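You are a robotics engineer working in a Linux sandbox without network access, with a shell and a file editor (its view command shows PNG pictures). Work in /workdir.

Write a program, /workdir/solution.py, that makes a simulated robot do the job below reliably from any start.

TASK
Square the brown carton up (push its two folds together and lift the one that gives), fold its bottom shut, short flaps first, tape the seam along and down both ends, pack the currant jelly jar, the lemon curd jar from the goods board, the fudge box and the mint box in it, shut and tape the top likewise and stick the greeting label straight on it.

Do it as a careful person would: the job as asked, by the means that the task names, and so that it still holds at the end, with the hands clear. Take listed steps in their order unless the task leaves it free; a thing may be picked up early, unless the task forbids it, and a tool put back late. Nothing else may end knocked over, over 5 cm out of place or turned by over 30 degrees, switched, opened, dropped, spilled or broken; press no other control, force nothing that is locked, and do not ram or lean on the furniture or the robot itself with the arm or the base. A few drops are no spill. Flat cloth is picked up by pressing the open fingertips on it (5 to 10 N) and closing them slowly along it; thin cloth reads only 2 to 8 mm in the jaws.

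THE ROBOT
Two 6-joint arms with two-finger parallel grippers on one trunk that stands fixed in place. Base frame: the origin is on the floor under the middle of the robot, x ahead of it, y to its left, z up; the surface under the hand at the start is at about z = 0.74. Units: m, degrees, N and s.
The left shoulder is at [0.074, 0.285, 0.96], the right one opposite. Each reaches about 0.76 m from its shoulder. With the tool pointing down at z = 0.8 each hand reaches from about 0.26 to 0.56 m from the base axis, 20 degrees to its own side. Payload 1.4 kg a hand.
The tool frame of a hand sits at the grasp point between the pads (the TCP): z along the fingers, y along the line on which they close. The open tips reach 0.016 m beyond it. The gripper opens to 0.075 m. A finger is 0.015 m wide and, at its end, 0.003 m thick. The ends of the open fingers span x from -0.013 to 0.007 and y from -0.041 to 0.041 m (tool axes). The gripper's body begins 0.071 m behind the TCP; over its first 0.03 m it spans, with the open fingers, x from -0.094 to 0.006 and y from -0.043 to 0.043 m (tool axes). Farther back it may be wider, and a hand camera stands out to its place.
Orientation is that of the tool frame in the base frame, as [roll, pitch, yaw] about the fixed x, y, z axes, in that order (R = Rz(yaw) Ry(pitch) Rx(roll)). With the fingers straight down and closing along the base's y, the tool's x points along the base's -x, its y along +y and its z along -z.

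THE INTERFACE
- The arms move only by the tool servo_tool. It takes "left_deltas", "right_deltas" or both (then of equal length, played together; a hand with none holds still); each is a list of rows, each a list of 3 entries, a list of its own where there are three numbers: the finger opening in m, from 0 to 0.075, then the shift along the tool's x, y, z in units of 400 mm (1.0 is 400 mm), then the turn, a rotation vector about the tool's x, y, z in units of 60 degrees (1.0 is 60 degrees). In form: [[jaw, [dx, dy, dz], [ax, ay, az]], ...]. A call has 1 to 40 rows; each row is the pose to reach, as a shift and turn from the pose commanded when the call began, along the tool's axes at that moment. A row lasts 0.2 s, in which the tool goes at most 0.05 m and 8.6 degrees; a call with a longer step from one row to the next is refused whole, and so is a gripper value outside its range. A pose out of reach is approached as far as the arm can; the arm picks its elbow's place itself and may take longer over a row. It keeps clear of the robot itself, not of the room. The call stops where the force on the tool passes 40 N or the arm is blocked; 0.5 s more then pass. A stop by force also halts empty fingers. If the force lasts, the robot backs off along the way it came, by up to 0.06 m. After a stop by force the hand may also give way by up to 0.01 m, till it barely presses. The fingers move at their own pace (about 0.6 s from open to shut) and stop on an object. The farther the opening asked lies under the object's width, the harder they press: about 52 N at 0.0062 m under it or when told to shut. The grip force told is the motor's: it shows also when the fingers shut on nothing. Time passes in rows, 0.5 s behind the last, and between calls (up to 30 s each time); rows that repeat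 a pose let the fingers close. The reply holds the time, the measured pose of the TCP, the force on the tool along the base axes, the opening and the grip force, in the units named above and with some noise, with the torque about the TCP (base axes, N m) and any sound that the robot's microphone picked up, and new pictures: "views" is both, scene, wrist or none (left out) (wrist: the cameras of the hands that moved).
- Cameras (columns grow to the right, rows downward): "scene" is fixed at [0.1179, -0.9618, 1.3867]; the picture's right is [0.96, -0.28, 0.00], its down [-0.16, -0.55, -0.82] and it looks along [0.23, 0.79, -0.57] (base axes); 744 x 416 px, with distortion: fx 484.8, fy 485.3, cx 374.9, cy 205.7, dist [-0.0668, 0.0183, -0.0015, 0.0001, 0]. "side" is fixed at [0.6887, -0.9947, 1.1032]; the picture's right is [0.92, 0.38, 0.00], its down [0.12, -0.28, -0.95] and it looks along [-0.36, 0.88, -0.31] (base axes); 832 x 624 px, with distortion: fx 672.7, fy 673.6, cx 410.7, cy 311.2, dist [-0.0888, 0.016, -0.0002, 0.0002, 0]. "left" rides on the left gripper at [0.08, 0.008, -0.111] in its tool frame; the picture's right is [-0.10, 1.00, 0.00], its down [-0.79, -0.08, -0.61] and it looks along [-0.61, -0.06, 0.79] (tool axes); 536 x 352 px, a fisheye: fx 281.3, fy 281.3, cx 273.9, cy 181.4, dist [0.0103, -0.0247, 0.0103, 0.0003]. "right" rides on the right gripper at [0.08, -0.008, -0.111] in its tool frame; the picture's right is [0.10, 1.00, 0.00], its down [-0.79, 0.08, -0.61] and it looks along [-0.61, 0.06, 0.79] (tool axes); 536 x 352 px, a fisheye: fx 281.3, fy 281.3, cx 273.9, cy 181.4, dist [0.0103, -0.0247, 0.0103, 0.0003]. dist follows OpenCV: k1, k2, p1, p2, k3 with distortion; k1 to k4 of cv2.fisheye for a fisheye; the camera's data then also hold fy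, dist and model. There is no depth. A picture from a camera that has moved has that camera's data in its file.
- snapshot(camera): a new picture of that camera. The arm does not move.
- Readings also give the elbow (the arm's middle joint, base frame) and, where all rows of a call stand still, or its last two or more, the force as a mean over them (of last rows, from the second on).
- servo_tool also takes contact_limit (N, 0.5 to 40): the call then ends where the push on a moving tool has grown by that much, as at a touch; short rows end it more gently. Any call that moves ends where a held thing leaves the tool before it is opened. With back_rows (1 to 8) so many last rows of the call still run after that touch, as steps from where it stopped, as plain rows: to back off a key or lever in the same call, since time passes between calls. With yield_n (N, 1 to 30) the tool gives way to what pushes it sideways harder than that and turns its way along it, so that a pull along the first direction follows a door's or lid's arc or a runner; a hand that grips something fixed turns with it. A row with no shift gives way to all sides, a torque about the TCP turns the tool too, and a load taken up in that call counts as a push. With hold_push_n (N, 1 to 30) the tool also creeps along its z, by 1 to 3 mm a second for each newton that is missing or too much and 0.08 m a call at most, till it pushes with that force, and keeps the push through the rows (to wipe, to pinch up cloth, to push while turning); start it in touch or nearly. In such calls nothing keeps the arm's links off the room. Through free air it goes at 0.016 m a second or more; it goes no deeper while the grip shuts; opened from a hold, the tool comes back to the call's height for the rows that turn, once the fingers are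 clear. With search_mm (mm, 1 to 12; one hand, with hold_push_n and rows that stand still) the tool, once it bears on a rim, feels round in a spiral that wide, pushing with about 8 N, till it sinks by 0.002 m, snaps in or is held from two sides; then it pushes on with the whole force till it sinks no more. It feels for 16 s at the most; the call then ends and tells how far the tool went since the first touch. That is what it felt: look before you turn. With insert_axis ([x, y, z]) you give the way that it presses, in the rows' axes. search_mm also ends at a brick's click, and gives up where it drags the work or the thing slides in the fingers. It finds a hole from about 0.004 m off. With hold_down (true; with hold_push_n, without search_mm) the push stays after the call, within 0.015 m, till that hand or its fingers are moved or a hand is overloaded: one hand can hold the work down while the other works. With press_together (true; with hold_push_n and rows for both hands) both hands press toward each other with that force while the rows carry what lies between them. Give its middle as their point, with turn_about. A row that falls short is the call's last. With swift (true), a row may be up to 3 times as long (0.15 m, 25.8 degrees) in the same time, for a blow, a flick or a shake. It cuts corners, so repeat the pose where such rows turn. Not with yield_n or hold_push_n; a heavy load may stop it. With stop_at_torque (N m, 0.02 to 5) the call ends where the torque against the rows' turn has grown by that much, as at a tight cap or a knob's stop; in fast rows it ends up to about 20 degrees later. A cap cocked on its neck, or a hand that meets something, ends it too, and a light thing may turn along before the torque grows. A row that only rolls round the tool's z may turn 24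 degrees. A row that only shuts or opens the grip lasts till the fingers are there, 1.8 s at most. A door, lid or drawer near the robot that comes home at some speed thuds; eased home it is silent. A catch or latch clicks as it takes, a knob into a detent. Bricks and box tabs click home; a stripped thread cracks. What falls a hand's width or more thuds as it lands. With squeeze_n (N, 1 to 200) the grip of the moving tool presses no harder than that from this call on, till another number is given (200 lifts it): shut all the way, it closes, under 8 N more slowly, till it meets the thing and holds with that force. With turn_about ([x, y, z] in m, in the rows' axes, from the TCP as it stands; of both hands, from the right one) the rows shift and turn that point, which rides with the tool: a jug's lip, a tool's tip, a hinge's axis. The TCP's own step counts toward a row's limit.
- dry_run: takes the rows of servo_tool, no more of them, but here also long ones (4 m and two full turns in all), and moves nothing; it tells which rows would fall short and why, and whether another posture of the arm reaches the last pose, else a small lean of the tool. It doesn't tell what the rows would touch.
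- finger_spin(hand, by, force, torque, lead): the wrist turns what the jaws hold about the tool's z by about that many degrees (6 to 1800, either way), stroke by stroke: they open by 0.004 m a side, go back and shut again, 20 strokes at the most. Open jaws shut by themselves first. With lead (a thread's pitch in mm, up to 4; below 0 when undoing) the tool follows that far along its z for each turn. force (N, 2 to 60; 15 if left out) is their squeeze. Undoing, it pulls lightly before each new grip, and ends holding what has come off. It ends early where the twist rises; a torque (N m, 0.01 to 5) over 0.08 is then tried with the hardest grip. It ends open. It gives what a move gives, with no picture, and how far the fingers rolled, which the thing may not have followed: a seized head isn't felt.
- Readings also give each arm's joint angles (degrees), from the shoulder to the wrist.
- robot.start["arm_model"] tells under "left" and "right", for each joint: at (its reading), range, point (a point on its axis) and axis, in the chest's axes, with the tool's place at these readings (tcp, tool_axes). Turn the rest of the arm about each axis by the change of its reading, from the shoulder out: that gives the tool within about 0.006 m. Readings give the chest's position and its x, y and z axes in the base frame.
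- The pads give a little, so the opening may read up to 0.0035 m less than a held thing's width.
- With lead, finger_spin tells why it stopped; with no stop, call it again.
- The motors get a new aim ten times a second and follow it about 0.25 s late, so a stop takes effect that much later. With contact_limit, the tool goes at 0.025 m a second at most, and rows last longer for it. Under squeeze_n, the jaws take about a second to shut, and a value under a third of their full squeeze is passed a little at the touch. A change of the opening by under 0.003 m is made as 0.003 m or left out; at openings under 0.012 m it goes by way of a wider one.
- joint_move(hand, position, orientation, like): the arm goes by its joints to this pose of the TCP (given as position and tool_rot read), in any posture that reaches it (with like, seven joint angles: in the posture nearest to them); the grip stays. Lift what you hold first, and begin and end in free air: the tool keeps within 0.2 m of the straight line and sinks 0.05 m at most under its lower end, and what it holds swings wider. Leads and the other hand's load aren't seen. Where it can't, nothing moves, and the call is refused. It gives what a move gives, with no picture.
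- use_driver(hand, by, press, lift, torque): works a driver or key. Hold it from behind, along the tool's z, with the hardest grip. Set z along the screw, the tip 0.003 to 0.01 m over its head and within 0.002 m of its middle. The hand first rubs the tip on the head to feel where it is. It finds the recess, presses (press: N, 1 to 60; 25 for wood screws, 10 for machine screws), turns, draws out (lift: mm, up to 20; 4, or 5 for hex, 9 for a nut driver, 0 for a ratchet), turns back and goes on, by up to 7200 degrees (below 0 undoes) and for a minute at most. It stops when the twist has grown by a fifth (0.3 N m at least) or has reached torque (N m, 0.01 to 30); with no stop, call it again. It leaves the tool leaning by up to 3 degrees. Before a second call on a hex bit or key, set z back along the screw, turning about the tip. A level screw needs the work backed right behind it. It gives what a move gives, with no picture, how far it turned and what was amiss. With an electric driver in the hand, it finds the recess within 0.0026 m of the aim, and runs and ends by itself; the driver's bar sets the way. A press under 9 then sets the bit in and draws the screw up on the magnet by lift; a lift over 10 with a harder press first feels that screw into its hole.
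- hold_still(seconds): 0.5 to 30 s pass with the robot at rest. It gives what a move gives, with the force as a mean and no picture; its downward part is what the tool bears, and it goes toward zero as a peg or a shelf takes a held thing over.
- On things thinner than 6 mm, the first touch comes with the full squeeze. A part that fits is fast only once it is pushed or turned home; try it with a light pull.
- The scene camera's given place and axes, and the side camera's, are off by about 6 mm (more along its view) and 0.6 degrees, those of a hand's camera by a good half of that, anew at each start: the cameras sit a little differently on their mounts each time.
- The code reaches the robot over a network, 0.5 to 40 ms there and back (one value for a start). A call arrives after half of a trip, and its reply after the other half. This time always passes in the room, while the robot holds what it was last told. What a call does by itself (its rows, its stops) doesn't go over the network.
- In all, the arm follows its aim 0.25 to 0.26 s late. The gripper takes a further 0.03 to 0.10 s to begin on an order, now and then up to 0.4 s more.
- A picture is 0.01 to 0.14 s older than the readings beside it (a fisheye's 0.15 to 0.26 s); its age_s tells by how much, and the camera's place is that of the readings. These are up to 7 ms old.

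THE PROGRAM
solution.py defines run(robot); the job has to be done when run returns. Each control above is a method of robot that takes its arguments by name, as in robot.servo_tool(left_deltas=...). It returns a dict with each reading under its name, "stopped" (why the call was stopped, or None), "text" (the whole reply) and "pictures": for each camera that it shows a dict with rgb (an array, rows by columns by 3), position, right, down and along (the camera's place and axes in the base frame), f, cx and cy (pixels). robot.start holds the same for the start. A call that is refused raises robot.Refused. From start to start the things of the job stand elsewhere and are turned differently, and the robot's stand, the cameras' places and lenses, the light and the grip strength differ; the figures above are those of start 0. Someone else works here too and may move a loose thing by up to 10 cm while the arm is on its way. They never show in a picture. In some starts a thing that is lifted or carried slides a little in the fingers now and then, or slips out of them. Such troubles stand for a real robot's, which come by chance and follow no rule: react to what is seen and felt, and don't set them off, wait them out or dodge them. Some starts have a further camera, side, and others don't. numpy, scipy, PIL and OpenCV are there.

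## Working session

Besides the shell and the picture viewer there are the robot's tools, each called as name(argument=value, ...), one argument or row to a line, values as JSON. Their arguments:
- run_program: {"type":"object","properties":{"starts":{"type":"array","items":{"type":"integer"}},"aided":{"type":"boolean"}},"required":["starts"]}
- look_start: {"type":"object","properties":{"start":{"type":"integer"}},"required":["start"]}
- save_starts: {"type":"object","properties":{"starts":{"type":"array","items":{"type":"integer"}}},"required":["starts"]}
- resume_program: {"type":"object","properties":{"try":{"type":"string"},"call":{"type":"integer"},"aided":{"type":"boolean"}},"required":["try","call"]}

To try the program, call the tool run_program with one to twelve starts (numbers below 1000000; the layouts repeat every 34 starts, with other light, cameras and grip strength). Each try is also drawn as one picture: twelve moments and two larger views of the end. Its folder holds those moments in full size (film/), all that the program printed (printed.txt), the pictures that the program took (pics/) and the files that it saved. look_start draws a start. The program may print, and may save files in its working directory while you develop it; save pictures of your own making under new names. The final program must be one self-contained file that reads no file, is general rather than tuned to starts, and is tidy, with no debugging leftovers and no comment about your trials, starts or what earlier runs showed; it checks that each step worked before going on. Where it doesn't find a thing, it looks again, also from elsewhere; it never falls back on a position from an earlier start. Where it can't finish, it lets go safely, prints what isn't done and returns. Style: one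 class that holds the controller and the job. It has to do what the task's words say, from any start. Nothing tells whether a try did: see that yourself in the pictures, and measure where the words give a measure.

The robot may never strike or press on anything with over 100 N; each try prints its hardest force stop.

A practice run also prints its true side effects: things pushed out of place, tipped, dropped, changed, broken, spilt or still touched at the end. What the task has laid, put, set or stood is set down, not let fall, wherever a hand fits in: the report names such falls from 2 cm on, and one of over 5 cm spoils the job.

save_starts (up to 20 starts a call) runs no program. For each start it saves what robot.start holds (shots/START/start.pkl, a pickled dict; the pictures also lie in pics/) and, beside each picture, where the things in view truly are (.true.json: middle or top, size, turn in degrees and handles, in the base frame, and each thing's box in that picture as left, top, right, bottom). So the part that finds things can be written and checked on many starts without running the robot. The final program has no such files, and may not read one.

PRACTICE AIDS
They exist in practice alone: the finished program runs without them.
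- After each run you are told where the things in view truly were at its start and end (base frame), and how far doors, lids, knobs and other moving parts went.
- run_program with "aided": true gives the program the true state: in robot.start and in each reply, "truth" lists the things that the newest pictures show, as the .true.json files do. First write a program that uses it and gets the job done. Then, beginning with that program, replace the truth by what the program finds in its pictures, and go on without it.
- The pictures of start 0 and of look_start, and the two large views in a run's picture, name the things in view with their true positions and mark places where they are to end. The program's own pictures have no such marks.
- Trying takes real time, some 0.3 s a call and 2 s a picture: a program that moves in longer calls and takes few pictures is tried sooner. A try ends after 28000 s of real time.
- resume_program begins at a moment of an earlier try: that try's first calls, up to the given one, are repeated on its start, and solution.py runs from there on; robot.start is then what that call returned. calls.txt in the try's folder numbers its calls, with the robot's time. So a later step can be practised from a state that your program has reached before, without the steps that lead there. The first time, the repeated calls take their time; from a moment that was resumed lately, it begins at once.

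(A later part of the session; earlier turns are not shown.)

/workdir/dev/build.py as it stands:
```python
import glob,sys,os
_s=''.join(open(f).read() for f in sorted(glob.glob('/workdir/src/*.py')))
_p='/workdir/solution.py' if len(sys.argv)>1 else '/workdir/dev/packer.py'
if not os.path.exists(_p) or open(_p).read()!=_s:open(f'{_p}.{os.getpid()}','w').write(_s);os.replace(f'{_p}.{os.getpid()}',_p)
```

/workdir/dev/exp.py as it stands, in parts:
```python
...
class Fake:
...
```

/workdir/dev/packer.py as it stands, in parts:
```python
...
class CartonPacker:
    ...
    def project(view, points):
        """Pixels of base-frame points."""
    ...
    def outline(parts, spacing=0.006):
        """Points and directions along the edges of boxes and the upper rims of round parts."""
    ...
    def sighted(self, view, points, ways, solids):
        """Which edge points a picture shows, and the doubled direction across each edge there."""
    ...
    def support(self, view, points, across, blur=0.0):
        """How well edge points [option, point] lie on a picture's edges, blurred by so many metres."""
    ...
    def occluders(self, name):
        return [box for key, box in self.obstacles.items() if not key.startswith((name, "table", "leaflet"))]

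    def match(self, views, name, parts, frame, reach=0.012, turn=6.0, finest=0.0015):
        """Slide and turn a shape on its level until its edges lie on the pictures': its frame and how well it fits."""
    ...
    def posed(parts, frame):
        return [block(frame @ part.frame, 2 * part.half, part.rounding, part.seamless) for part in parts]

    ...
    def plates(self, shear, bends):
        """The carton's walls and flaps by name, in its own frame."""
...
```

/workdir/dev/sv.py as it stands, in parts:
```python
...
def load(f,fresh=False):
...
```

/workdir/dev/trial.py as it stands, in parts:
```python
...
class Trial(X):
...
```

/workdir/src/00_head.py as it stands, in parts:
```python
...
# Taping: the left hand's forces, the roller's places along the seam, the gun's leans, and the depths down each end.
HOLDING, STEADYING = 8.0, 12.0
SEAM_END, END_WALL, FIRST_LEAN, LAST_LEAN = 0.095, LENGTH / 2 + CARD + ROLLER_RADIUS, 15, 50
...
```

```bash
cd /workdir; sed -i 's/HOLDING, STEADYING = 8.0, 12.0/HOLDING, STEADYING = 7.0, 12.0/' src/00_head.py; python3 dev/build.py; grep -h "steady:\|tape_wall" runs/093_start85/log.txt | cut -c1-200 | head -30; python3 - <<'EOF'
import re,glob
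# large misses
for f in sorted(glob.glob('/workdir/runs/093_start*/log.txt')):
    print(f)
    for l in open(f):
        m=re.match(r'\[\d+\] \d+s (\w+):\d+',l)
        if not m:continue
        E=[max(abs(int(x)) for x in e.split()) for e in re.findall(r' e\[([^\]]*)\]',l)]
        if E and max(E)>14 and m[1] not in('tack',):print('  ',l.strip()[:190])
EOF
```

```text
[207] 474s steady:1950 l[411 -181 926] e[-1 1 -6] o8/1 r1 w0.0 
[208] 476s steady:1951 l[412 -183 921] e[0 -0 1] o6/1 r0 w0.0 
[209] 477s steady:1952 l[412 -185 924] e[1 -2 5] o73/12 r1 w0.0 F[0 1 8] q[0 4 2 7 3 -1] 
[210] 479s tape_wall:2015 r[509 -299 872] e[0 1 1] o39/9 r0 w21.7 
[211] 480s tape_wall:2015 l[413 -184 923] e[1 -1 3] o83/13 r1 w0.0 F[-3 3 10] q[0 4 2 6 5 -1] r[508 -296 871] e[-0 3 -0] o31/7 r1 w21.7 F[7 -3 -1] q[1 -2 -0 1 -5 4] 
[212] 482s tape_wall:2015 l[414 -184 923] e[2 -1 3] o90/14 r1 w0.0 F[-4 5 11] q[0 5 2 6 6 -1] r[508 -295 872] e[-0 4 -0] o39/10 r1 w21.7 F[4 -3 -4] q[1 -2 -0 3 -7 5] rip 
[213] 483s tape_wall:2013 l[414 -186 925] e[2 -3 5] o74/13 r1 w0.0 F[-0 1 9] q[0 3 2 7 3 -2] r[508 -300 872] e[-0 -0 0] o40/9 r0 w21.7 
[214] 485s tape_wall:2015 r[507 -298 888] e[-1 0 -1] o45/9 r0 w21.7 
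[215] 486s tape_wall:2015 l[413 -185 923] e[1 -2 3] o83/14 r1 w0.0 F[-2 3 9] q[0 4 2 6 5 -1] r[507 -296 890] e[-1 2 1] o33/7 r1 w21.7 F[3 -3 -6] q[1 -2 -1 1 -6 4] 
[216] 488s tape_wall:2015 l[414 -185 923] e[2 -2 3] o90/15 r1 w0.0 F[-4 4 13] q[-0 5 2 6 6 -2] r[507 -296 890] e[-1 2 2] o40/10 r1 w21.7 F[3 -4 -5] q[1 -2 -1 3 -7 6] rip 
[217] 490s tape_wall:2013 l[415 -186 924] e[3 -3 4] o74/13 r1 w0.0 F[-2 1 9] q[0 3 2 7 3 -1] r[507 -298 889] e[-1 0 0] o44/9 r0 w21.7 
[218] 491s tape_wall:2015 r[509 -299 905] e[1 -1 -2] o46/9 r0 w21.7 
[219] 493s tape_wall:2015 l[414 -185 923] e[2 -3 3] o83/14 r1 w0.0 F[-4 5 9] q[-0 4 2 6 5 -2] r[507 -296 908] e[-1 2 1] o33/7 r1 w21.7 F[3 -2 -6] q[1 -2 -1 1 -6 4] rip 
[221] 496s unsteady:1957 l[413 -185 921] e[1 -3 1] o6/1 r1 w0.0 
[222] 497s unsteady:1958 l[450 -148 941] e[1 1 2] o3/1 r1 w0.0 
[235] 525s steady:1950 l[398 -112 925] e[0 2 -6] o8/1 r1 w0.0 
[236] 526s steady:1951 l[399 -115 921] e[2 -1 1] o2/1 r0 w0.0 
[237] 528s steady:1952 l[398 -116 922] e[0 -1 3] o76/14 r1 w0.0 F[2 0 12] q[0 4 2 4 10 -2] 
[240] 531s tape_wall:2015 r[343 -115 911] e[0 5 5] o18/3 r2 w21.7 
[241] 532s tape_wall:2015 l[398 -115 922] e[-0 -1 3] o82/16 r1 w0.0 F[4 -2 13] q[0 5 3 7 9 -3] r[345 -119 912] e[2 0 5] o26/8 r1 w21.7 F[-2 4 -2] q[-1 -1 -0 -0 5 -6] rip 
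[242] 534s tape_wall:2013 l[398 -116 923] e[0 -2 3] o76/13 r1 w0.0 F[-3 2 10] q[0 4 3 3 10 -2] r[344 -118 911] e[1 2 5] o20/3 r1 w21.7 
[243] 536s tape_wall:2015 r[343 -118 892] e[1 1 3] o17/3 r1 w21.7 
[244] 537s tape_wall:2015 l[397 -115 922] e[-0 -1 2] o82/16 r1 w0.0 F[0 -1 11] q[0 5 3 7 9 -3] r[344 -121 890] e[2 -2 1] o24/7 r1 w21.7 F[-1 5 -3] q[-1 -1 -0 -0 5 -6] rip 
[245] 539s tape_wall:2013 l[398 -116 923] e[1 -2 3] o76/13 r1 w0.0 F[3 -1 14] q[0 5 2 4 10 -2] r[343 -119 890] e[1 0 1] o20/3 r1 w21.7 
[246] 540s tape_wall:2015 r[344 -119 875] e[1 1 3] o17/3 r1 w21.7 
[247] 542s tape_wall:2015 l[397 -115 922] e[-0 -1 3] o82/15 r0 w0.0 F[3 -3 12] q[0 4 3 7 9 -3] r[344 -121 875] e[1 -2 3] o23/8 r1 w21.7 F[-1 6 -4] q[-1 -0 -0 -0 4 -6] rip 
[250] 547s unsteady:1957 l[398 -115 921] e[1 -1 1] o2/0 r0 w0.0 
[251] 548s unsteady:1958 l[408 -105 942] e[0 -1 2] o4/1 r1 w0.0 
[546] 1243s steady:1950 l[428 -176 853] e[0 1 -5] o8/1 r0 w0.0 
[547] 1244s steady:1951 l[428 -177 848] e[0 1 3] o9/1 r0 w0.0 
/workdir/runs/093_start85/log.txt
/workdir/runs/093_start87/log.txt
   [639] 1417s leave:1610 l[410 -153 872] e[8 -11 25] o31/6 r5 w46.4
   [668] 1476s leave:1610 l[408 -153 872] e[8 -11 25] o30/5 r5 w46.1
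   [695] 1531s leave:1610 l[407 -154 871] e[7 -13 23] o31/6 r5 w46.4
/workdir/runs/093_start88/log.txt
   [57] 139s drag:1449 l[367 -97 749] e[10 16 -1] o38/3 r2 w0.0 F[-1 10 7] q[2 3 1 -3 -3 1] r[462 -293 753] e[-15 0 3] o37/7 r3 w0.0 F[-7 1 8] q[0 2 -1 -8 1 1]
/workdir/runs/093_start89/log.txt
```

```bash
cd /workdir; cat > dev/t_fit.py <<'EOF'
import sys,glob;sys.path.insert(0,'/workdir/dev')
from trial import *
from exp import Fake
b=Trial(Fake(3));rows=[]
for f in sys.argv[1:]:
    d=pickle.load(open(f'/workdir/runs/{f}.pkl','rb'));b.obstacles=d['before']['obstacles'];F=d['got'];sh=d['before']['shear'];b.bends=d['before']['bends']
    part=b.posed(b.plates(sh,b.bends).values(),F);P,W=b.outline(part);ims=[]
    for v in d['V'][:3]:
        im=cv2.resize(v.rgb,None,fx=2,fy=2);seen,ac=b.sighted(v,P,W,part+b.occluders('carton'))
        s=b.support(v,P[None,seen],ac,.0002)[0] if seen.any() else []
        print(f,v.name,seen.sum(),np.mean(s))
        c=b.project(v,F[None,:3,3])[0]*2
        for (x,y),q in zip(b.project(v,P)[seen]*2+.5,s):cv2.circle(im,(int(x),int(y)),1,(0,255,0) if q>.3 else (255,0,0),-1)
        x,y=np.clip(c-250,0,[im.shape[1]-500,im.shape[0]-500]).astype(int);ims.append(im[y:y+500,x:x+500])
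    rows.append(np.hstack(ims+[0*ims[0]]*(3-len(ims))))
cv2.imwrite('/workdir/tmp/o.png',np.vstack(rows)[...,::-1])
EOF
python3 dev/t_fit.py 093_start89/look299 093_start89/look329
```

```text
093_start89/look299 right 146 0.2822458407552561
093_start89/look299 left 389 0.3961856299900139
093_start89/look299 left 393 0.32288963447710295
093_start89/look329 right 206 0.38114834320024094
093_start89/look329 left 316 0.5236190517471409
093_start89/look329 right 436 0.5639429879417369
```

View /workdir/tmp/o.png

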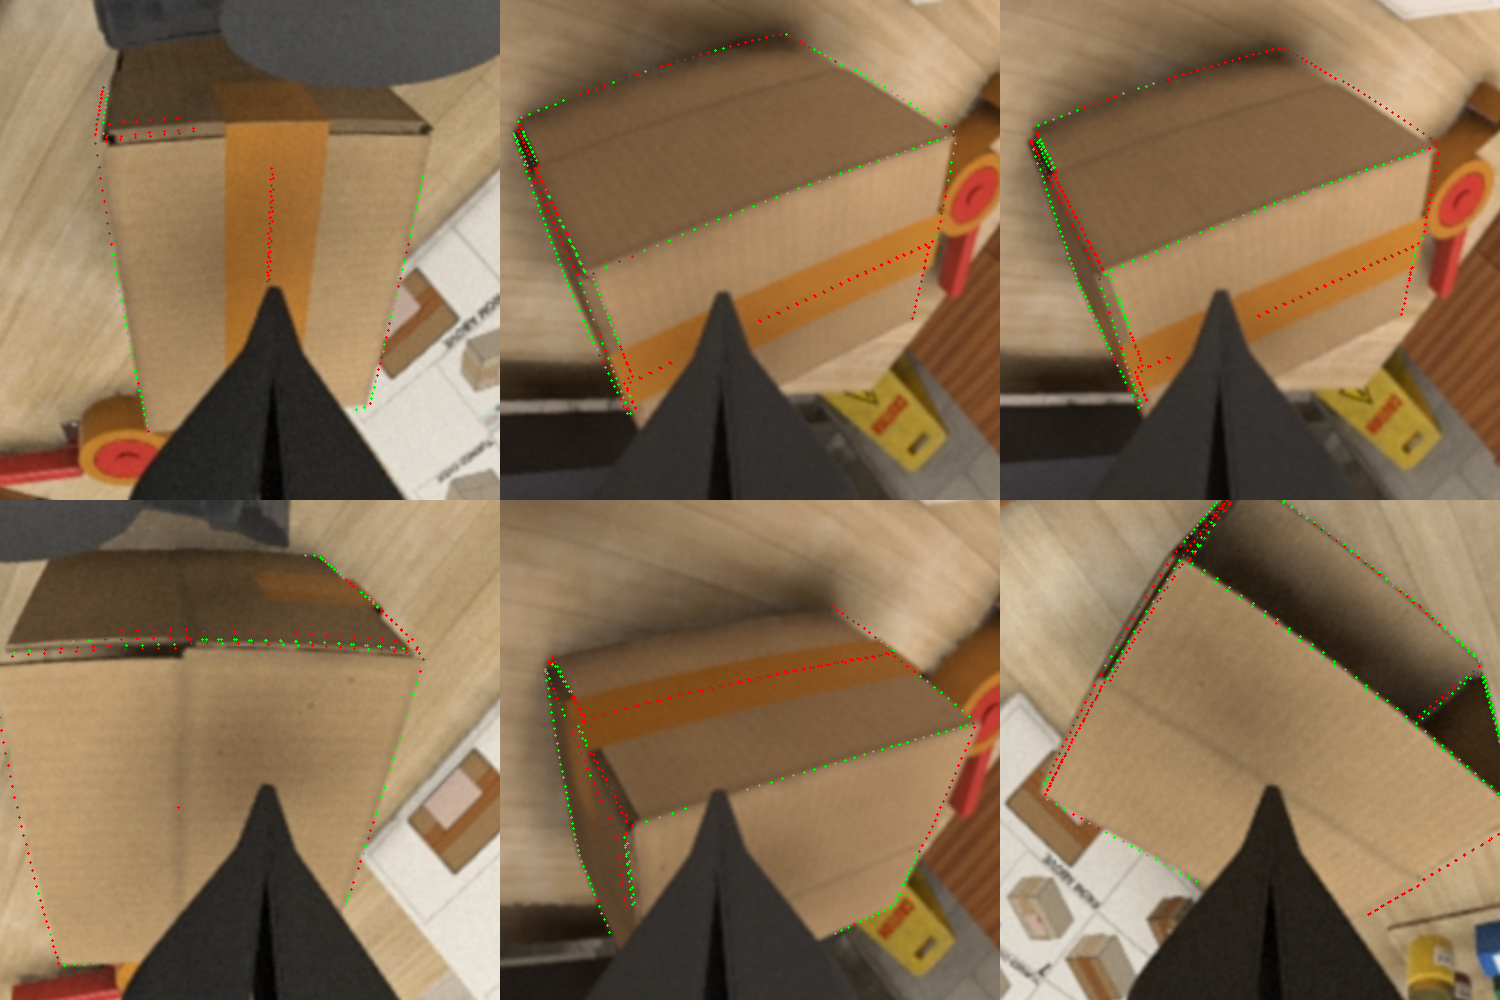

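```bash
cd /workdir && cat src/60_see.py
```

```text
    # ------------------------------------------------------------------ the carton's shape

    @staticmethod
    def wall(side, shear):
        """A wall's frame (x along it, y outward, z toward the top) in the carton's, and its length."""
        sign, slant = 1 if side in ("front", "right") else -1, spin(2, shear)
        if side in ("front", "back"):
            middle, out, length = sign * WIDTH / 2 * slant[:, 1], sign * EY, LENGTH
        else:
            middle, out, length = sign * LENGTH / 2 * EX, sign * slant[:, 0], WIDTH
        return pose(middle + CARD / 2 * out, np.stack([np.cross(out, UP), out, UP], 1)), length

    def flap(self, end, side, angle, shear):
        """A flap's frame (x along its hinge, y outward, z toward its rim) in the carton's."""
        wall = self.wall(side, shear)[0] @ pose(matrix=spin(1, 90 - 90 * ENDS[end]))
        return wall @ pose(HINGE[side] * UP, spin(0, angle))

    def plates(self, shear, bends):
        """The carton's walls and flaps by name, in its own frame."""
        plates = {}
        for side in HINGE:
            wall, length = self.wall(side, shear)
            unbent = [ENDS[end] for end in ENDS if abs(bends[end, side]) < 15]
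            plates[side] = block(wall, [length, CARD, 2 * HINGE[side]], 0, unbent)
            for end in ENDS:
                middle = self.flap(end, side, bends[end, side], shear) @ pose(FLAP / 2 * UP)
                plates[f"{end} {side}"] = block(middle, [length - 0.004, CARD, FLAP], 0, [-1])
        return plates

    def lying(self, frame, shear=FLAT):
        """The carton's frame when it lies on its front wall, with the seam along a frame's x."""
        height = TABLE + CARD + WIDTH / 2 * np.cos(np.radians(shear))
        return pose(np.r_[frame[:2, 3], height], spin(2, heading(frame[:3, 0])) @ spin(0, -90))

    @staticmethod
    def resting(frame):
        """The frame in which the open carton comes to rest when it falls from a frame."""
        axis = np.abs(frame[2, :3]).argmax()
        turn = Rotation.align_vectors([UP], [np.sign(frame[2, axis]) * frame[:3, axis]])[0].as_matrix()
        height = (LENGTH / 2 + CARD, WIDTH / 2 + CARD, RIM)[axis]
        return pose(np.r_[frame[:2, 3], TABLE + height], turn @ frame[:3, :3])

    def agreement(self, views, parts, others, blur):
        """How much of the outline of some parts the pictures show, away from the outline of others."""
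        points, ways = self.outline(parts)
        own = cdist(points, self.outline(others)[0]).min(1) > 0.01
        points, ways, total = points[own], ways[own], 0.0
        for view in views if own.any() else ():
            seen, across = self.sighted(view, points, ways, parts + others + self.occluders("carton"))
            if seen.any():
                total += (self.support(view, points[None, seen], across, blur) - 0.1).sum()
        return total

    def sheared(self, frame, shear):
        """The carton's frame at another shear; a carton that lies keeps its lowest wall in place."""
        moved = (spin(2, self.shear) - spin(2, shear))[:, 1] * WIDTH / 2
        return frame @ pose(moved * np.round(-frame[2, 1]))

    def size_up(self, views, frame, reach=0.005, slack=0, flaps=()):
        """Fit the carton's place, its shear within some slack and some flaps' bends: its frame and how well it fits."""
        def fitted(shear, finest):
            parts = list(self.plates(shear, self.bends).values())
            return self.match(views, "carton", parts, self.sheared(frame, shear), reach, 400 * reach, finest) + (shear,)

        for step, finest in ((7, 0.011), (2, 0.003)):
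            shears = np.unique(np.clip(self.shear + step * np.arange(-(slack // step), slack // step + 1), -45, FLAT))
            frame, fit, self.shear = max((fitted(shear, finest) for shear in shears), key=lambda found: found[1])
            reach, slack = min(reach, 0.006), min(slack, 4)
            for key in flaps:
                name = " ".join(key)
                others = self.posed([p for k, p in self.plates(self.shear, self.bends).items() if k != name], frame)
                angles = np.arange(-12, 100, 4) if step > 2 else self.bends[key] + np.arange(-5, 6)
                self.bends[key] = max(angles, key=lambda angle: self.agreement(
                    views, self.posed([self.plates(self.shear, {**self.bends, key: angle})[name]], frame), others,
                    0.0002 * step) - 0.05 * abs(angle - self.bends[key]))
        return fitted(self.shear, 0.0015)[:2]

    def recognise(self, views, guesses, slack, flaps):
        """Take the carton's place and shape from pictures, near one of some frames if need be; False if unsure."""
        shape = self.shear, self.bends

        def sized_up(frame, reach):
            self.shear, self.bends = shape[0], dict(shape[1])
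            return self.size_up(views, frame, reach, slack, flaps) + (self.shear, self.bends)

        found = [sized_up(guesses[0], 0.025)]
        if found[0][1] < SURE + 0.15:
            shears = shape[0] + np.array([0, -12, 12] if slack else [0])
            shapes = [list(self.plates(shear, shape[1]).values()) for shear in shears]
            places = [self.match(views, "carton", parts, at, 0.015, 6, 0.016) for guess in guesses for parts in shapes
                      for at, _ in self.likely_places(views, parts, guess, 0.15, 90)[:8]]
            found += [sized_up(at, 0.015) for at, _ in sorted(places, key=lambda pair: -pair[1])[:3]]
        frame, fit, self.shear, self.bends = max(found, key=lambda entry: entry[1])
        sure = fit > SURE - 0.08 * (np.abs(frame - guesses[0]) < [0.09, 0.09, 0.09, 0.015]).all()
        if sure:
            self.note("carton", frame)
        else:
            self.shear, self.bends = shape
        return sure

    def inspect(self, expected, slack=0, flaps=(), otherwise=()):
        """Measure the carton from fresh pictures; it may have slid, tipped or been moved."""
        views = []
        self.note("carton", expected)
        for attempt in range(3):
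            free = [hand for hand in HANDS if self.load[hand] is None]
            for hand in sorted(free, key=lambda h: np.linalg.norm(self.point(h) - expected[:3, 3])):
                views.append(self.lookout(hand, expected[:3, 3], 0.35 + 0.03 * attempt, 54, views, 27))
            views += [self.snap("scene")] if attempt == 1 else []
            if self.recognise(views, [expected, *otherwise], slack + 21 * attempt * (slack > 0), flaps):
                return
        raise RuntimeError("the carton is not as it should be")
```

```bash
cd /workdir && cat dev/build.py && cat src/00_head.py && cat src/90_run.py
```

```text
import glob,sys,os
_s=''.join(open(f).read() for f in sorted(glob.glob('/workdir/src/*.py')))
_p='/workdir/solution.py' if len(sys.argv)>1 else '/workdir/dev/packer.py'
if not os.path.exists(_p) or open(_p).read()!=_s:open(f'{_p}.{os.getpid()}','w').write(_s);os.replace(f'{_p}.{os.getpid()}',_p)
"""Erect, tape, pack, seal and label a carton with a two-armed robot.

All planning is done in true base coordinates. The joint readings carry constant offsets, which are
measured from overlapping pictures at the outset and are taken out of every reading and command.
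"""
import itertools
import re
from types import SimpleNamespace

import cv2
import numpy as np
from scipy import sparse
from scipy.linalg import block_diag
from scipy.spatial.distance import cdist
from scipy.spatial.transform import Rotation

HANDS = ("left", "right")
SIDE = {"left": -1.0, "right": 1.0}
MATE = {"left": "right", "right": "left"}
TABLE = 0.74
EX, EY, UP = np.eye(3)
DOWN = np.diag([-1.0, 1.0, -1.0])

# The arm: link lengths (m), the forearm's crook, the TCP seen from the wrist's centre, joint ranges.
UPPER_ARM, FOREARM, WRIST, CROOK = 0.264, 0.2522, 0.074, np.radians(13.76)
SHOULDER_OUT, SHOULDER_Z = 0.02, 0.96
WRIST_TO_TCP = np.array([0.044, 0.0, 0.1662])
JOINT_RANGE = np.radians([[-148, 173], [-88, 118], [2, 175], [-88, 88], [2, 178], [-118, 118]])
WORKING_RANGE = np.radians([[-110, 120], [-88, 118], [30, 175], [-88, 88], [12, 168], [-118, 118]])
JOINT_STIFFNESS = np.array([80.0, 80.0, 80.0, 10.0, 10.0, 10.0])
JOINT_FLEX = np.radians([0.0, 0.04, 0.04, 0.45, 0.9, 0.0])
JOINT_PLAY = np.radians([0.13, 0.04, 0.02, 0.02, 0.04, 0.03])
JOINT_LAG = np.radians([0.17, 0.45, 0.43, 0.33, 0.3, 0.3])
GREATEST_LEAD, LEAD_PER_NEWTON = 0.038, 0.004
TIP, FINGERTIPS = 0.015, 14
ARM_DOUBT = np.r_[np.radians([1.5, 0.6, 0.6, 3, 3, 4]), [0.01] * 3, [0.015] * 3, [0.003, 0.003, 0.006], [0.005] * 3]
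FIXED_DOUBT = np.array([0.008, 0.008, 0.015] + [0.012] * 3)
VIEW_DOUBT = np.array([0.0007] * 3 + [0.002] * 3)
OPEN = 0.075

REST = {"left": (-25, 5, 100, 55, 90, 0), "right": (-35, 5, 100, 55, 90, 0)}

# Postures (degrees) high over the table whose pictures overlap and tell the joints' offsets apart.
SURVEY = {
    "left": [(46, 22, 110, 69, 131, 6), (32, 29, 80, 73, 113, -91), (31, 22, 94, 48, 81, -92),
             (40, 10, 133, -16, 111, -95), (26, -20, 97, 74, 123, -64), (-33, 22, 116, 76, 45, -11),
             (21, 31, 87, 71, 85, 96), (37, -22, 110, 66, 57, 71), (13, 5, 138, -10, 71, 94)],
    "right": [(-35, 13, 128, 6, 47, 68), (-11, 33, 94, 68, 46, 89), (-15, 33, 82, 70, 101, 87),
              (-21, 25, 107, 76, 50, -22), (58, -32, 107, 76, 89, 91), (-19, -24, 103, 73, 120, -70),
              (-2, 12, 134, -11, 133, -76), (21, 7, 126, 12, 131, -91), (16, 33, 75, 70, 115, -84)],
}


def unit(v):
    v = np.asarray(v, float)
    return v / np.linalg.norm(v, axis=-1, keepdims=True)


def rotation(vector):
    return Rotation.from_rotvec(np.asarray(vector, float)).as_matrix()


def rotvec(matrix):
    return Rotation.from_matrix(matrix).as_rotvec()


def spin(axis, degrees):
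    """Rotation about coordinate axis 0, 1 or 2; degrees may be an array."""
    a = np.radians(degrees)
    out = np.zeros(np.shape(a) + (3, 3))
    i, j = (axis + 1) % 3, (axis + 2) % 3
    out[..., axis, axis] = 1
    out[..., i, i] = out[..., j, j] = np.cos(a)
    out[..., j, i] = np.sin(a)
    out[..., i, j] = -np.sin(a)
    return out


def pose(position=(0, 0, 0), matrix=np.eye(3)):
    position, matrix = np.asarray(position, float), np.asarray(matrix, float)
    out = np.zeros(np.broadcast_shapes(position.shape[:-1], matrix.shape[:-2]) + (4, 4))
    out[..., :3, :3], out[..., :3, 3], out[..., 3, 3] = matrix, position, 1
    return out


def inverse(frame):
    return np.linalg.inv(frame)


def place(frame, points):
    """Points given in a frame, or in each of several frames, in the parent frame."""
    points = np.asarray(points, float)
    shift = frame[..., :3, 3] if points.ndim == 1 else frame[..., None, :3, 3]
    return points @ np.swapaxes(frame[..., :3, :3], -1, -2) + shift


def shifted(frame, by):
    out = np.array(frame)
    out[..., :3, 3] += by
    return out


def backed(tool, by):
    """Tool poses drawn back along their fingers."""
    return shifted(tool, -by * tool[..., :3, 2])


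def blend(a, b, t):
    turn = rotation(rotvec(b[:3, :3] @ a[:3, :3].T) * t)
    return pose(a[:3, 3] + (b[:3, 3] - a[:3, 3]) * t, turn @ a[:3, :3])


def aim(z, x):
    """Tool axes with the fingers along z and the flat side as near to x as that allows."""
    z = unit(z)
    y = unit(np.cross(z, x))
    return np.stack([np.cross(y, z), y, np.broadcast_to(z, y.shape)], -1)


def attitude(yaw=0.0, pitch=0.0, roll=0.0, lean=0.0):
    """Tool axes: fingers down, pitched toward the heading yaw, leaned sideways, rolled about themselves."""
    return spin(2, yaw) @ spin(1, -np.asarray(pitch)) @ spin(0, lean) @ DOWN @ spin(2, roll)


def tip_at(point, axes):
    """Tool pose that has the fingertips at a point."""
    return pose(np.asarray(point, float) - TIP * axes[..., 2], axes)


def heading(v):
    return np.degrees(np.arctan2(v[1], v[0]))


def wrap(degrees, period=360.0):
    return (degrees + period / 2) % period - period / 2


def options(*values):
    """All combinations of some values, one array for each."""
    return np.array(np.meshgrid(*values, indexing="ij"), float).reshape(len(values), -1)


def lattice(*values):
    return options(*values).T


def block(frame, size, rounding=0.0, seamless=()):
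    """A box about a frame, its upright edges rounded; at its seamless ends (1, -1 along z) no edge shows."""
    return SimpleNamespace(frame=frame, half=np.asarray(size, float) / 2, rounding=rounding, seamless=seamless)


def brick(centre, size):
    return block(pose(centre), size)


def disc(centre, diameter, height):
    return block(pose(centre), [diameter, diameter, height], diameter / 2)


STANCES = attitude(*options(np.arange(-180, 180, 15), np.arange(5, 66, 10), np.arange(-180, 180, 30)))

# A colour has a hue where its tones, less those of the table's wood, give over 1 with these weights.
HUES = {"red": (3.3, 0, 0), "yellow": (0, -2.5, 0), "green": (-2.5, -1.5, 0), "blue": (-0.8, 1.6, 0),
        "white": (0, 1.5, 3)}
JAR = [disc([0, 0, 0.035], 0.0515, 0.0705), disc([0, 0, 0.071], 0.044, 0.002)]
BOX = [brick([0, 0, 0.021], [0.05, 0.07, 0.042]), brick([0, 0, 0.0418], [0.042, 0.034, 0.0006])]
BOARD = 0.008
ROLLER, ROLLER_RADIUS = np.array([0.1055, -0.06, 0.029]), 0.013
GUN_BALLS = np.array([(0.028 * np.cos(a), 0.028 * np.sin(a), 0.029, 0.03) for a in np.radians(np.arange(0, 360, 60))]
                     + [(0.065, -0.035, 0.029, 0.03), (0.1055, -0.06, 0.042, 0.015), (0.1055, -0.06, 0.016, 0.015)]
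                     + [(x, -0.025, 0.029, 0.02) for x in (-0.12, -0.15, -0.175)])

# Each thing's parts about the middle of its foot, points of a telling hue, and the turn that leaves it alike.
SHAPES = {
    "tape gun": ([disc([0, 0, 0.029], 0.108, 0.048), disc([0, 0, 0.029], 0.074, 0.051),
                  disc(ROLLER, 0.026, 0.052), brick([-0.124, -0.025, 0.029], [0.127, 0.021, 0.031])],
                 [("red", (0.022, 0, 0.055)), ("red", (-0.022, 0, 0.055)), ("red", (-0.125, -0.025, 0.04))], 360),
    "label": ([brick([0, 0, 0.0745], [0.114, 0.076, 0.001])],
              [("red", (0.047, 0.031, 0.075)), ("white", (0.028, 0, 0.075)), ("white", (-0.032, 0, 0.075))], 180),
    "fudge box": (BOX, [("green", (0, 0.026, 0.04)), ("green", (0, -0.026, 0.04))], 180),
    "mint box": (BOX, [("blue", (0, 0.026, 0.04)), ("blue", (0, -0.026, 0.04))], 180),
    "currant jelly jar": (JAR, [("red", (0, 0, 0.02))], 0),
    "lemon curd jar": (JAR, [("yellow", (0, 0, 0.025))], 0),
    "goods board": ([brick([0, 0, BOARD / 2], [0.18, 0.18, BOARD])], [], 90),
}
GOODS = ("currant jelly jar", "lemon curd jar", "fudge box", "mint box")

# A jar's own frame when it lies with its lid toward y, and the other shapes that the goods may show after a fall.
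LYING = pose([0, -0.036, 0.026], spin(0, -90))
LYING_JAR = [block(LYING @ pose([0, 0, 0.038]), [0.0515, 0.001, 0.068], seamless=(1, -1)),
             block(LYING @ pose([0, 0, 0.015], DOWN), [0.048, 0.048, 0.028], 0.024),
             block(LYING @ pose([0, 0, 0.065], DOWN), [0.0515, 0.0515, 0.012], 0.0257),
             block(LYING @ pose([0, 0, 0.065]), [0.0515, 0.0515, 0.012], 0.0257)]
LYING_PLAN = [brick([0, 0, 0.03], [0.0515, 0.072, 0.001])]
TIPPED = {name: [(LYING_JAR, [(hue, (0, -0.026, 0.04))], 180)] for name, hue in zip(GOODS[:2], ("red", "yellow"))}
TIPPED.update({name: [([brick([0, 0, z / 2], [x, y, z])], [(hue, (k * x, k * y, z)) for k in (0.4, -0.4)], 180)
                      for x, y, z in ((0.05, 0.042, 0.07), (0.042, 0.07, 0.05))]
               for name, hue in zip(GOODS[2:], ("green", "blue"))})

# The hand just fits into the carton, upright and with its camera outside. For each of the goods: the hand's place in
# the carton's frame, its camera's heading, its lean, and how far off the middle it holds the thing.
SLOTS = dict(zip(GOODS, [(-0.071, 0.001, 177, 0, 0), (-0.01, 0.041, 107, 0, 0),
                         (0.076, -0.027, 0, -17, 0.015), (0.068, 0.023, 0, 14, 0.006)]))

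# The carton's frame: x along the seam toward the right wall, y toward the front wall, z toward the top.
LENGTH, WIDTH, CARD, FLAP = 0.21, 0.15, 0.0035, 0.076
HINGE = {"left": 0.047, "right": 0.047, "front": 0.0515, "back": 0.0515}
OPPOSITE = {"left": "right", "right": "left", "front": "back", "back": "front"}
ENDS = {"bottom": -1, "top": 1}

# The walls' shear from square (degrees), and how far an open and a shut end lie from the carton's middle.
FLAT, SPRUNG, RELAXED = 88.0, 15.0, 7.0
RIM, SHUT = 0.127, 0.0528

# A short flap is bent gripped up to this angle, and a bent flap is held for so many seconds.
GRIPPED, SETTING_TIME = 55, 15

# How well a shape's edges must fit a picture's.
LIKELY, SURE = 0.33, 0.45

# Taping: the left hand's forces, the roller's places along the seam, the gun's leans, and the depths down each end.
HOLDING, STEADYING = 7.0, 12.0
SEAM_END, END_WALL, FIRST_LEAN, LAST_LEAN = 0.095, LENGTH / 2 + CARD + ROLLER_RADIUS, 15, 50
TAIL = (-0.013, -0.031, -0.048)

# Where, with either end up, and at what heading of the seam both arms reach the carton best and keep apart.
WORK_PLACE, WORK_HEADING = {"bottom": (0.43, -0.145), "top": (0.445, -0.195)}, {"bottom": 138, "top": 131}


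class CartonPacker:
    """The controller and the job."""

    def __init__(self, robot):
        self.robot = robot
        self.reply = robot.start
        self.base = {h: np.array([0.06, -0.3 * SIDE[h], 0.0]) for h in HANDS}
        self.offset = {h: np.zeros(6) for h in HANDS}
        self.stand = {h: np.eye(4) for h in HANDS}
        self.load = {h: None for h in HANDS}
        self.sense = {h: np.zeros(6) for h in HANDS}
        self.push = {h: np.zeros(3) for h in HANDS}
        self.bearing = {h: TIP * UP for h in HANDS}
        self.sent = {h: self.read_pose(h) for h in HANDS}
        self.goal = {h: self.joints(h) for h in HANDS}
        self.trim = {h: np.zeros(6) for h in HANDS}
        self.jaw = {h: OPEN for h in HANDS}
        self.greatest_lead = GREATEST_LEAD
        self.sounds = []
        self.mount = {}
        self.fixed = {}
        self.wood = {}
        self.at = {}
        self.shapes = dict(SHAPES)
        self.packed = ()
        self.tacked = ()
        self.strips = ()
        self.taped = ()
        self.fallen = None
        self.gun_home = None
        self.gun_marks = None
        self.roller = ROLLER
        self.shear = FLAT
        self.bends = {key: 0.0 for key in itertools.product(ENDS, HINGE)}
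        self.obstacles = {
            "table": block(pose([0.6, 0, TABLE - 0.1]), [0.9, 2.0, 0.2]),
            "plate": block(pose([0.04, 0, 0.851]), [0.264, 1.0, 0.076]),
            "left shoulder": block(pose(self.base["left"] + 0.92 * UP), [0.15, 0.15, 0.16], 0.075),
            "right shoulder": block(pose(self.base["right"] + 0.92 * UP), [0.15, 0.15, 0.16], 0.075),
            "mast": block(pose([0.0, 0, 1.3]), [0.07, 0.07, 0.9], 0.035),
        }


    # ------------------------------------------------------------------ the job

    def look_around(self):
        """Calibrate the arms and cameras and find all things."""
        views = self.survey()
        points = self.calibrate(views)
        self.take_stock([view for view in views if view.name in HANDS], points)

    def steps(self):
        return [("looking over the table", self.look_around),
                ("squaring the carton", self.square),
                ("standing it bottom up", lambda: self.bring("bottom", 0.02, 7)),
                ("folding its bottom", lambda: self.fold("bottom")),
                ("taping its bottom", lambda: self.tape("bottom")),
                ("turning it over", self.turn_over),
                *((f"packing the {name}", lambda name=name: self.pack(name)) for name in GOODS),
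                ("folding its top", lambda: self.fold("top")),
                ("taping its top", lambda: self.tape("top")),
                ("sticking the label on", self.stick_label),
                ("putting the tape gun back", self.return_gun),
                ("taking the hands clear", lambda: self.rest(*HANDS))]

    def let_go(self):
        """Draw both hands off the work, set down what they bear where they took it, and take them clear."""
        for hand in HANDS[::-1]:
            back, up = options([0, 0.03, 0.06], [0, 0.03, 0.06, 0.09])
            tool = self.aimed(hand)
            tools = pose(tool[:3, 3] + np.outer(up, UP) - np.outer(back, tool[:3, 2]), tool[:3, :3])
            clear = tools[self.choose(hand, tools[:, None], 0.05 * np.hypot(back, up), 0.03)[0]]
            if self.load[hand] is None:
                self.leave(hand, min(self.width(hand) + 0.02, OPEN) if self.width(hand) > 0.001 else 0, clear)
            else:
                self.lean(**{hand: 0 * UP})
                self.line(**{hand: clear})
        for hand in HANDS:
            if self.load[hand] is not None:
                self.put_down(hand, self.at[self.load[hand].name], min(self.width(hand) + 0.025, OPEN))
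        self.rest(*HANDS)

    def recover(self):
        """Let go, and measure the carton anew: it may have slid, tipped, sheared or opened its flaps."""
        if "goods board" not in self.at:
            return self.let_go()
        frame, end = self.at["carton"], "top" if "bottom" in self.taped else "bottom"
        long, short = ([(end, side) for side in sides if self.bends[end, side] > 0 and end not in self.tacked]
                       for sides in (("front", "back"), ("left", "right")))
        self.bends.update({key: min(self.bends[key], 48) for key in long})
        if all(load is None or load.name != "carton" for load in self.load.values()):
            self.note("carton", frame)
        self.let_go()
        name, hand = self.fallen or (None, None)
        tipped = [self.tipped(frame, k) for k in (1, 2, 3) if name == "carton" or end == "top" and not self.packed]
        self.inspect(frame, 14 * (not self.tacked), long or short, tipped)
        if name in SHAPES:
            if self.is_over(self.locate(name, hand, 80 if name in GOODS else 60), "carton") and name in GOODS:
                self.packed += (name,)
        self.fallen = None

    def attempt(self, name, step):
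        """Try a step a few times; says whether it was done."""
        for tries in range(10):
            try:
                if tries:
                    self.recover()
                step()
                return True
            except Exception as trouble:
                self.report(name, trouble)
        return False

    @staticmethod
    def report(name, trouble):
        print(f"Trouble in {name}: {trouble}.")

    def run(self):
        steps = self.steps()
        while steps and self.attempt(*steps[0]):
            steps.pop(0)
        if steps:
            try:
                self.let_go()
            except Exception as trouble:
                self.report("letting go", trouble)
            print("Not done: " + "; ".join(name for name, _ in steps) + ".")
        else:
            print("The carton is packed, taped and labelled.")
```

```bash
cd /workdir && cat dev/t_fit.py && grep -n "seamless" src/*.py && OMP_NUM_THREADS=1 python3 dev/t_fit.py 093_start89/look299 093_start89/look329; ls runs/093_start89/ runs/093_start87/ | grep look | tr '\n' ' '
```

```text
import sys,glob;sys.path.insert(0,'/workdir/dev')
from trial import *
from exp import Fake
b=Trial(Fake(3));rows=[]
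for f in sys.argv[1:]:
    d=pickle.load(open(f'/workdir/runs/{f}.pkl','rb'));b.obstacles=d['before']['obstacles'];F=d['got'];sh=d['before']['shear'];b.bends=d['before']['bends']
    part=b.posed(b.plates(sh,b.bends).values(),F);P,W=b.outline(part);ims=[]
    for v in d['V'][:3]:
        im=cv2.resize(v.rgb,None,fx=2,fy=2);seen,ac=b.sighted(v,P,W,part+b.occluders('carton'))
        s=b.support(v,P[None,seen],ac,.0002)[0] if seen.any() else []
        print(f,v.name,seen.sum(),np.mean(s))
        c=b.project(v,F[None,:3,3])[0]*2
        for (x,y),q in zip(b.project(v,P)[seen]*2+.5,s):cv2.circle(im,(int(x),int(y)),1,(0,255,0) if q>.3 else (255,0,0),-1)
        x,y=np.clip(c-250,0,[im.shape[1]-500,im.shape[0]-500]).astype(int);ims.append(im[y:y+500,x:x+500])
    rows.append(np.hstack(ims+[0*ims[0]]*(3-len(ims))))
cv2.imwrite('/workdir/tmp/o.png',np.vstack(rows)[...,::-1])
src/00_head.py:147:def block(frame, size, rounding=0.0, seamless=()):
src/00_head.py:148:    """A box about a frame, its upright edges rounded; at its seamless ends (1, -1 along z) no edge shows."""
src/00_head.py:149:    return SimpleNamespace(frame=frame, half=np.asarray(size, float) / 2, rounding=rounding, seamless=seamless)
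src/00_head.py:190:LYING_JAR = [block(LYING @ pose([0, 0, 0.038]), [0.0515, 0.001, 0.068], seamless=(1, -1)),
src/50_fit.py:36:                    if axis or signs[1] not in part.seamless:
src/50_fit.py:97:        return [block(frame @ part.frame, 2 * part.half, part.rounding, part.seamless) for part in parts]
093_start89/look299 right 146 0.2822458407552561
093_start89/look299 left 389 0.3961856299900139
093_start89/look299 left 393 0.32288963447710295
093_start89/look329 right 206 0.38114834320024094
093_start89/look329 left 316 0.5236190517471409
093_start89/look329 right 436 0.5639429879417369
look103.pkl look122.pkl look142.pkl look159.pkl look201.pkl look232.pkl look320.pkl look330.pkl look342.pkl look354.pkl look365.pkl look377.pkl look40.pkl look409.pkl look422.pkl look432.pkl look445.pkl look469.pkl look485.pkl look496.pkl look511.pkl look531.pkl look550.pkl look572.pkl look591.pkl look622.pkl look652.pkl look681.pkl look70.pkl look708.pkl look792.pkl look84.pkl look114.pkl look132.pkl look153.pkl look172.pkl look182.pkl look282.pkl look299.pkl look311.pkl look329.pkl look341.pkl look352.pkl look375.pkl look390.pkl look40.pkl look412.pkl look426.pkl look449.pkl look465.pkl look476.pkl look490.pkl look508.pkl look51.pkl look527.pkl look549.pkl look567.pkl look579.pkl look663.pkl look81.pkl look95.pkl 
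```

```bash
cd /workdir && sed -n 1,100p src/50_fit.py && grep -n "def inspect" -A25 dev/trial.py
```

```text
    # ------------------------------------------------------------------ matching shapes to pictures

    @staticmethod
    def tones(rgb):
        """Redness, blueness and lightness of colours, on a log scale."""
        return np.log(rgb.astype(np.float32) + 10) @ np.float32([[1, 0, 0], [-1, -1, 1], [0, 1, 0]])

    def slopes(self, rgb):
        """Colour gradients as complex numbers (down the rows + i along them), in units of the picture's grain."""
        tones = cv2.GaussianBlur(self.tones(rgb) * np.float32([1.5, 1.5, 1]), (0, 0), 0.9)
        slopes = cv2.Sobel(tones, -1, 0, 1) + np.complex64(1j) * cv2.Sobel(tones, -1, 1, 0)
        return slopes / (2 * np.median(np.linalg.norm(slopes[::3, ::3], axis=-1)) + 0.004)

    @staticmethod
    def edge_field(slopes, floor=1.0):
        """Strength and doubled direction of the edges, much the same for faint and for strong ones."""
        field = (slopes ** 2).sum(-1) / (cv2.GaussianBlur((np.abs(slopes) ** 2).sum(-1), (0, 0), 2.5) + floor)
        field = np.dstack([field.real, field.imag]).astype(np.float32)
        return field - cv2.GaussianBlur(field, (0, 0), 8)

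    @staticmethod
    def outline(parts, spacing=0.006):
        """Points and directions along the edges of boxes and the upper rims of round parts."""
        points, ways = [], []
        for part in parts:
            half = part.half
            if part.rounding:
                axes = spin(2, np.linspace(0, 360, int(9 * half[0] / spacing) + 6, endpoint=False))
                lines = [(axes @ (half * [1, 0, 1]), axes[..., 1])]
            else:
                lines = []
                for axis, signs in itertools.product(np.flatnonzero(half > 0.005), lattice([1, -1], [1, -1])):
                    count, way = int(2 * half[axis] / spacing), np.eye(3)[axis]
                    along = ((np.arange(count) + 0.5) * 2 / count - 1)[:, None] * way
                    if axis or signs[1] not in part.seamless:
                        lines.append((half * (np.insert(signs, axis, 0) + along), np.tile(way, (count, 1))))
            points += [place(part.frame, line) for line, _ in lines]
            ways += [way @ part.frame[:3, :3].T for _, way in lines]
        return np.vstack(points), np.vstack(ways)

    @staticmethod
    def in_sight(eye, points, solids):
        """Which points have no solid between them and the eye."""
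        free = np.ones(len(points), bool)
        for solid in solids:
            start = (points - solid.frame[:3, 3]) @ solid.frame[:3, :3]
            way = (eye - points) @ solid.frame[:3, :3] + 1e-12
            half = solid.half - 0.0002 - np.array([0.3, 0.3, 0]) * solid.rounding
            times = np.array([(-half - start) / way, (half - start) / way])
            enter, leave = times.min(0).max(1), times.max(0).min(1)
            free &= (enter > leave) | (leave < 0) | (enter > 1)
        return free

    def sighted(self, view, points, ways, solids):
        """Which edge points a picture shows, and the doubled direction across each edge there."""
        uv = self.project(view, points)
        along = (self.project(view, points + 0.001 * ways) - uv) @ [1j, 1]
        seen = self.resample(view, points[None])[1][0] & self.in_sight(view.frame[:3, 3], points, solids)
        seen &= np.abs(along) * np.linalg.norm(points - view.frame[:3, 3], axis=1) > 0.0003 * view.focal[0]
        across = -(along[seen] / np.abs(along[seen])) ** 2
        return seen, np.c_[across.real, across.imag]

    def support(self, view, points, across, blur=0.0):
        """How well edge points [option, point] lie on a picture's edges, blurred by so many metres."""
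        if not view.fields:
            view.fields[0] = self.edge_field(self.slopes(view.rgb))
        width = round(blur * view.focal[0] / np.linalg.norm(points[0].mean(0) - view.frame[:3, 3]))
        if width not in view.fields:
            view.fields[width] = cv2.GaussianBlur(view.fields[0], (0, 0), width) * np.hypot(1, width / 1.3)
        values, seen = self.resample(view, points, view.fields[width])
        return (values * across).sum(-1) * seen

    def occluders(self, name):
        return [box for key, box in self.obstacles.items() if not key.startswith((name, "table", "leaflet"))]

    def match(self, views, name, parts, frame, reach=0.012, turn=6.0, finest=0.0015):
        """Slide and turn a shape on its level until its edges lie on the pictures': its frame and how well it fits."""
        steps = np.array(list(itertools.product(range(-3, 4), range(-3, 4), range(-3, 4) if turn else [0]))) / 3
        while True:
            local, ways = self.outline(parts, 0.006 if reach < 0.006 else 0.012)
            frames = pose(frame[:3, 3] + steps * [reach, reach, 0], spin(2, steps[:, 2] * turn) @ frame[:3, :3])
            solids = self.posed(parts, frame) + self.occluders(name)
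            total, count = np.zeros(len(steps)), 0
            for view in views:
                seen, across = self.sighted(view, place(frame, local), ways @ frame[:3, :3].T, solids)
                if seen.any():
                    total += self.support(view, place(frames, local[seen]), across, reach / 4).sum(1)
                    count += seen.sum()
            frame = frames[np.argmax(total - 1e-6 * np.abs(steps).sum(1))]
            if reach < finest:
                return frame, total.max() / (count + 0.1 * len(local))
            reach, turn = reach / 2.5, turn / 2.5

    @staticmethod
    def posed(parts, frame):
        return [block(frame @ part.frame, 2 * part.half, part.rounding, part.seamless) for part in parts]

    def level_field(self, views, points):
        """The edges that all pictures agree on at a level grid of points."""
37:    def inspect(s,expected,*a,**k):
38-        s.seen={};k0=getattr(s,'looks',0);V=[];snap=s.snap
39-        s.snap=lambda n:V.append(snap(n)) or V[-1]
40-        before=dict(shear=s.shear,bends=dict(s.bends),obstacles=dict(s.obstacles))
41-        try:return super().inspect(expected,*a,**k)
42-        finally:
43-            del s.snap;s.compare(f'{sys._getframe(1).f_code.co_name}({len(V)})')
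44-            for v in V:v.fields={}
45-            pickle.dump(dict(V=V,expected=expected,a=a,k=k,before=before,truth=s.true_carton(),got=s.at['carton']),open(f'look{s.robot.n}.pkl','wb'))
46-    def locate(s,name,*a):
47-        s.seen={};F=super().locate(name,*a);s.check(name);return F
48-    def report(s,name,e):
49-        s.say('TROUBLE',name,repr(e),[f'{f.name}:{f.lineno}' for f in traceback.extract_tb(e.__traceback__)[1:]]);s.ck(f'trouble{s.robot.n}')
50-    def confirm(s,views,name,frame,*a):
51-        F=super().confirm(views,name,frame,*a)
52-        if frame is not None:
53-            e=''
54-            if TN.get(name,name) in s.seen and name!='carton':
55-                T=true_frame(s.seen,name);G=frame if F is None else F;e=f"err{fmt((G-T)[:2,3],1e3)} {wrap(heading(G[:3,0])-heading(T[:3,0]),SHAPES[name][2] or 1):.0f}"
56-            s.say('confirm',name,len(views),f'fit {s.fits:.2f}','NO' if F is None else 'moved'+fmt((F-frame)[:2,3],1e3),e,quiet=F is not None)
57-        return F
58-    def recognise(s,*a,**k):
59-        s.last_fit=0;return super().recognise(*a,**k)
60-    def size_up(s,*a,**k):
61-        r=super().size_up(*a,**k);s.last_fit=max(s.last_fit,r[1]);return r
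62-    def gauge_gun(s):
```

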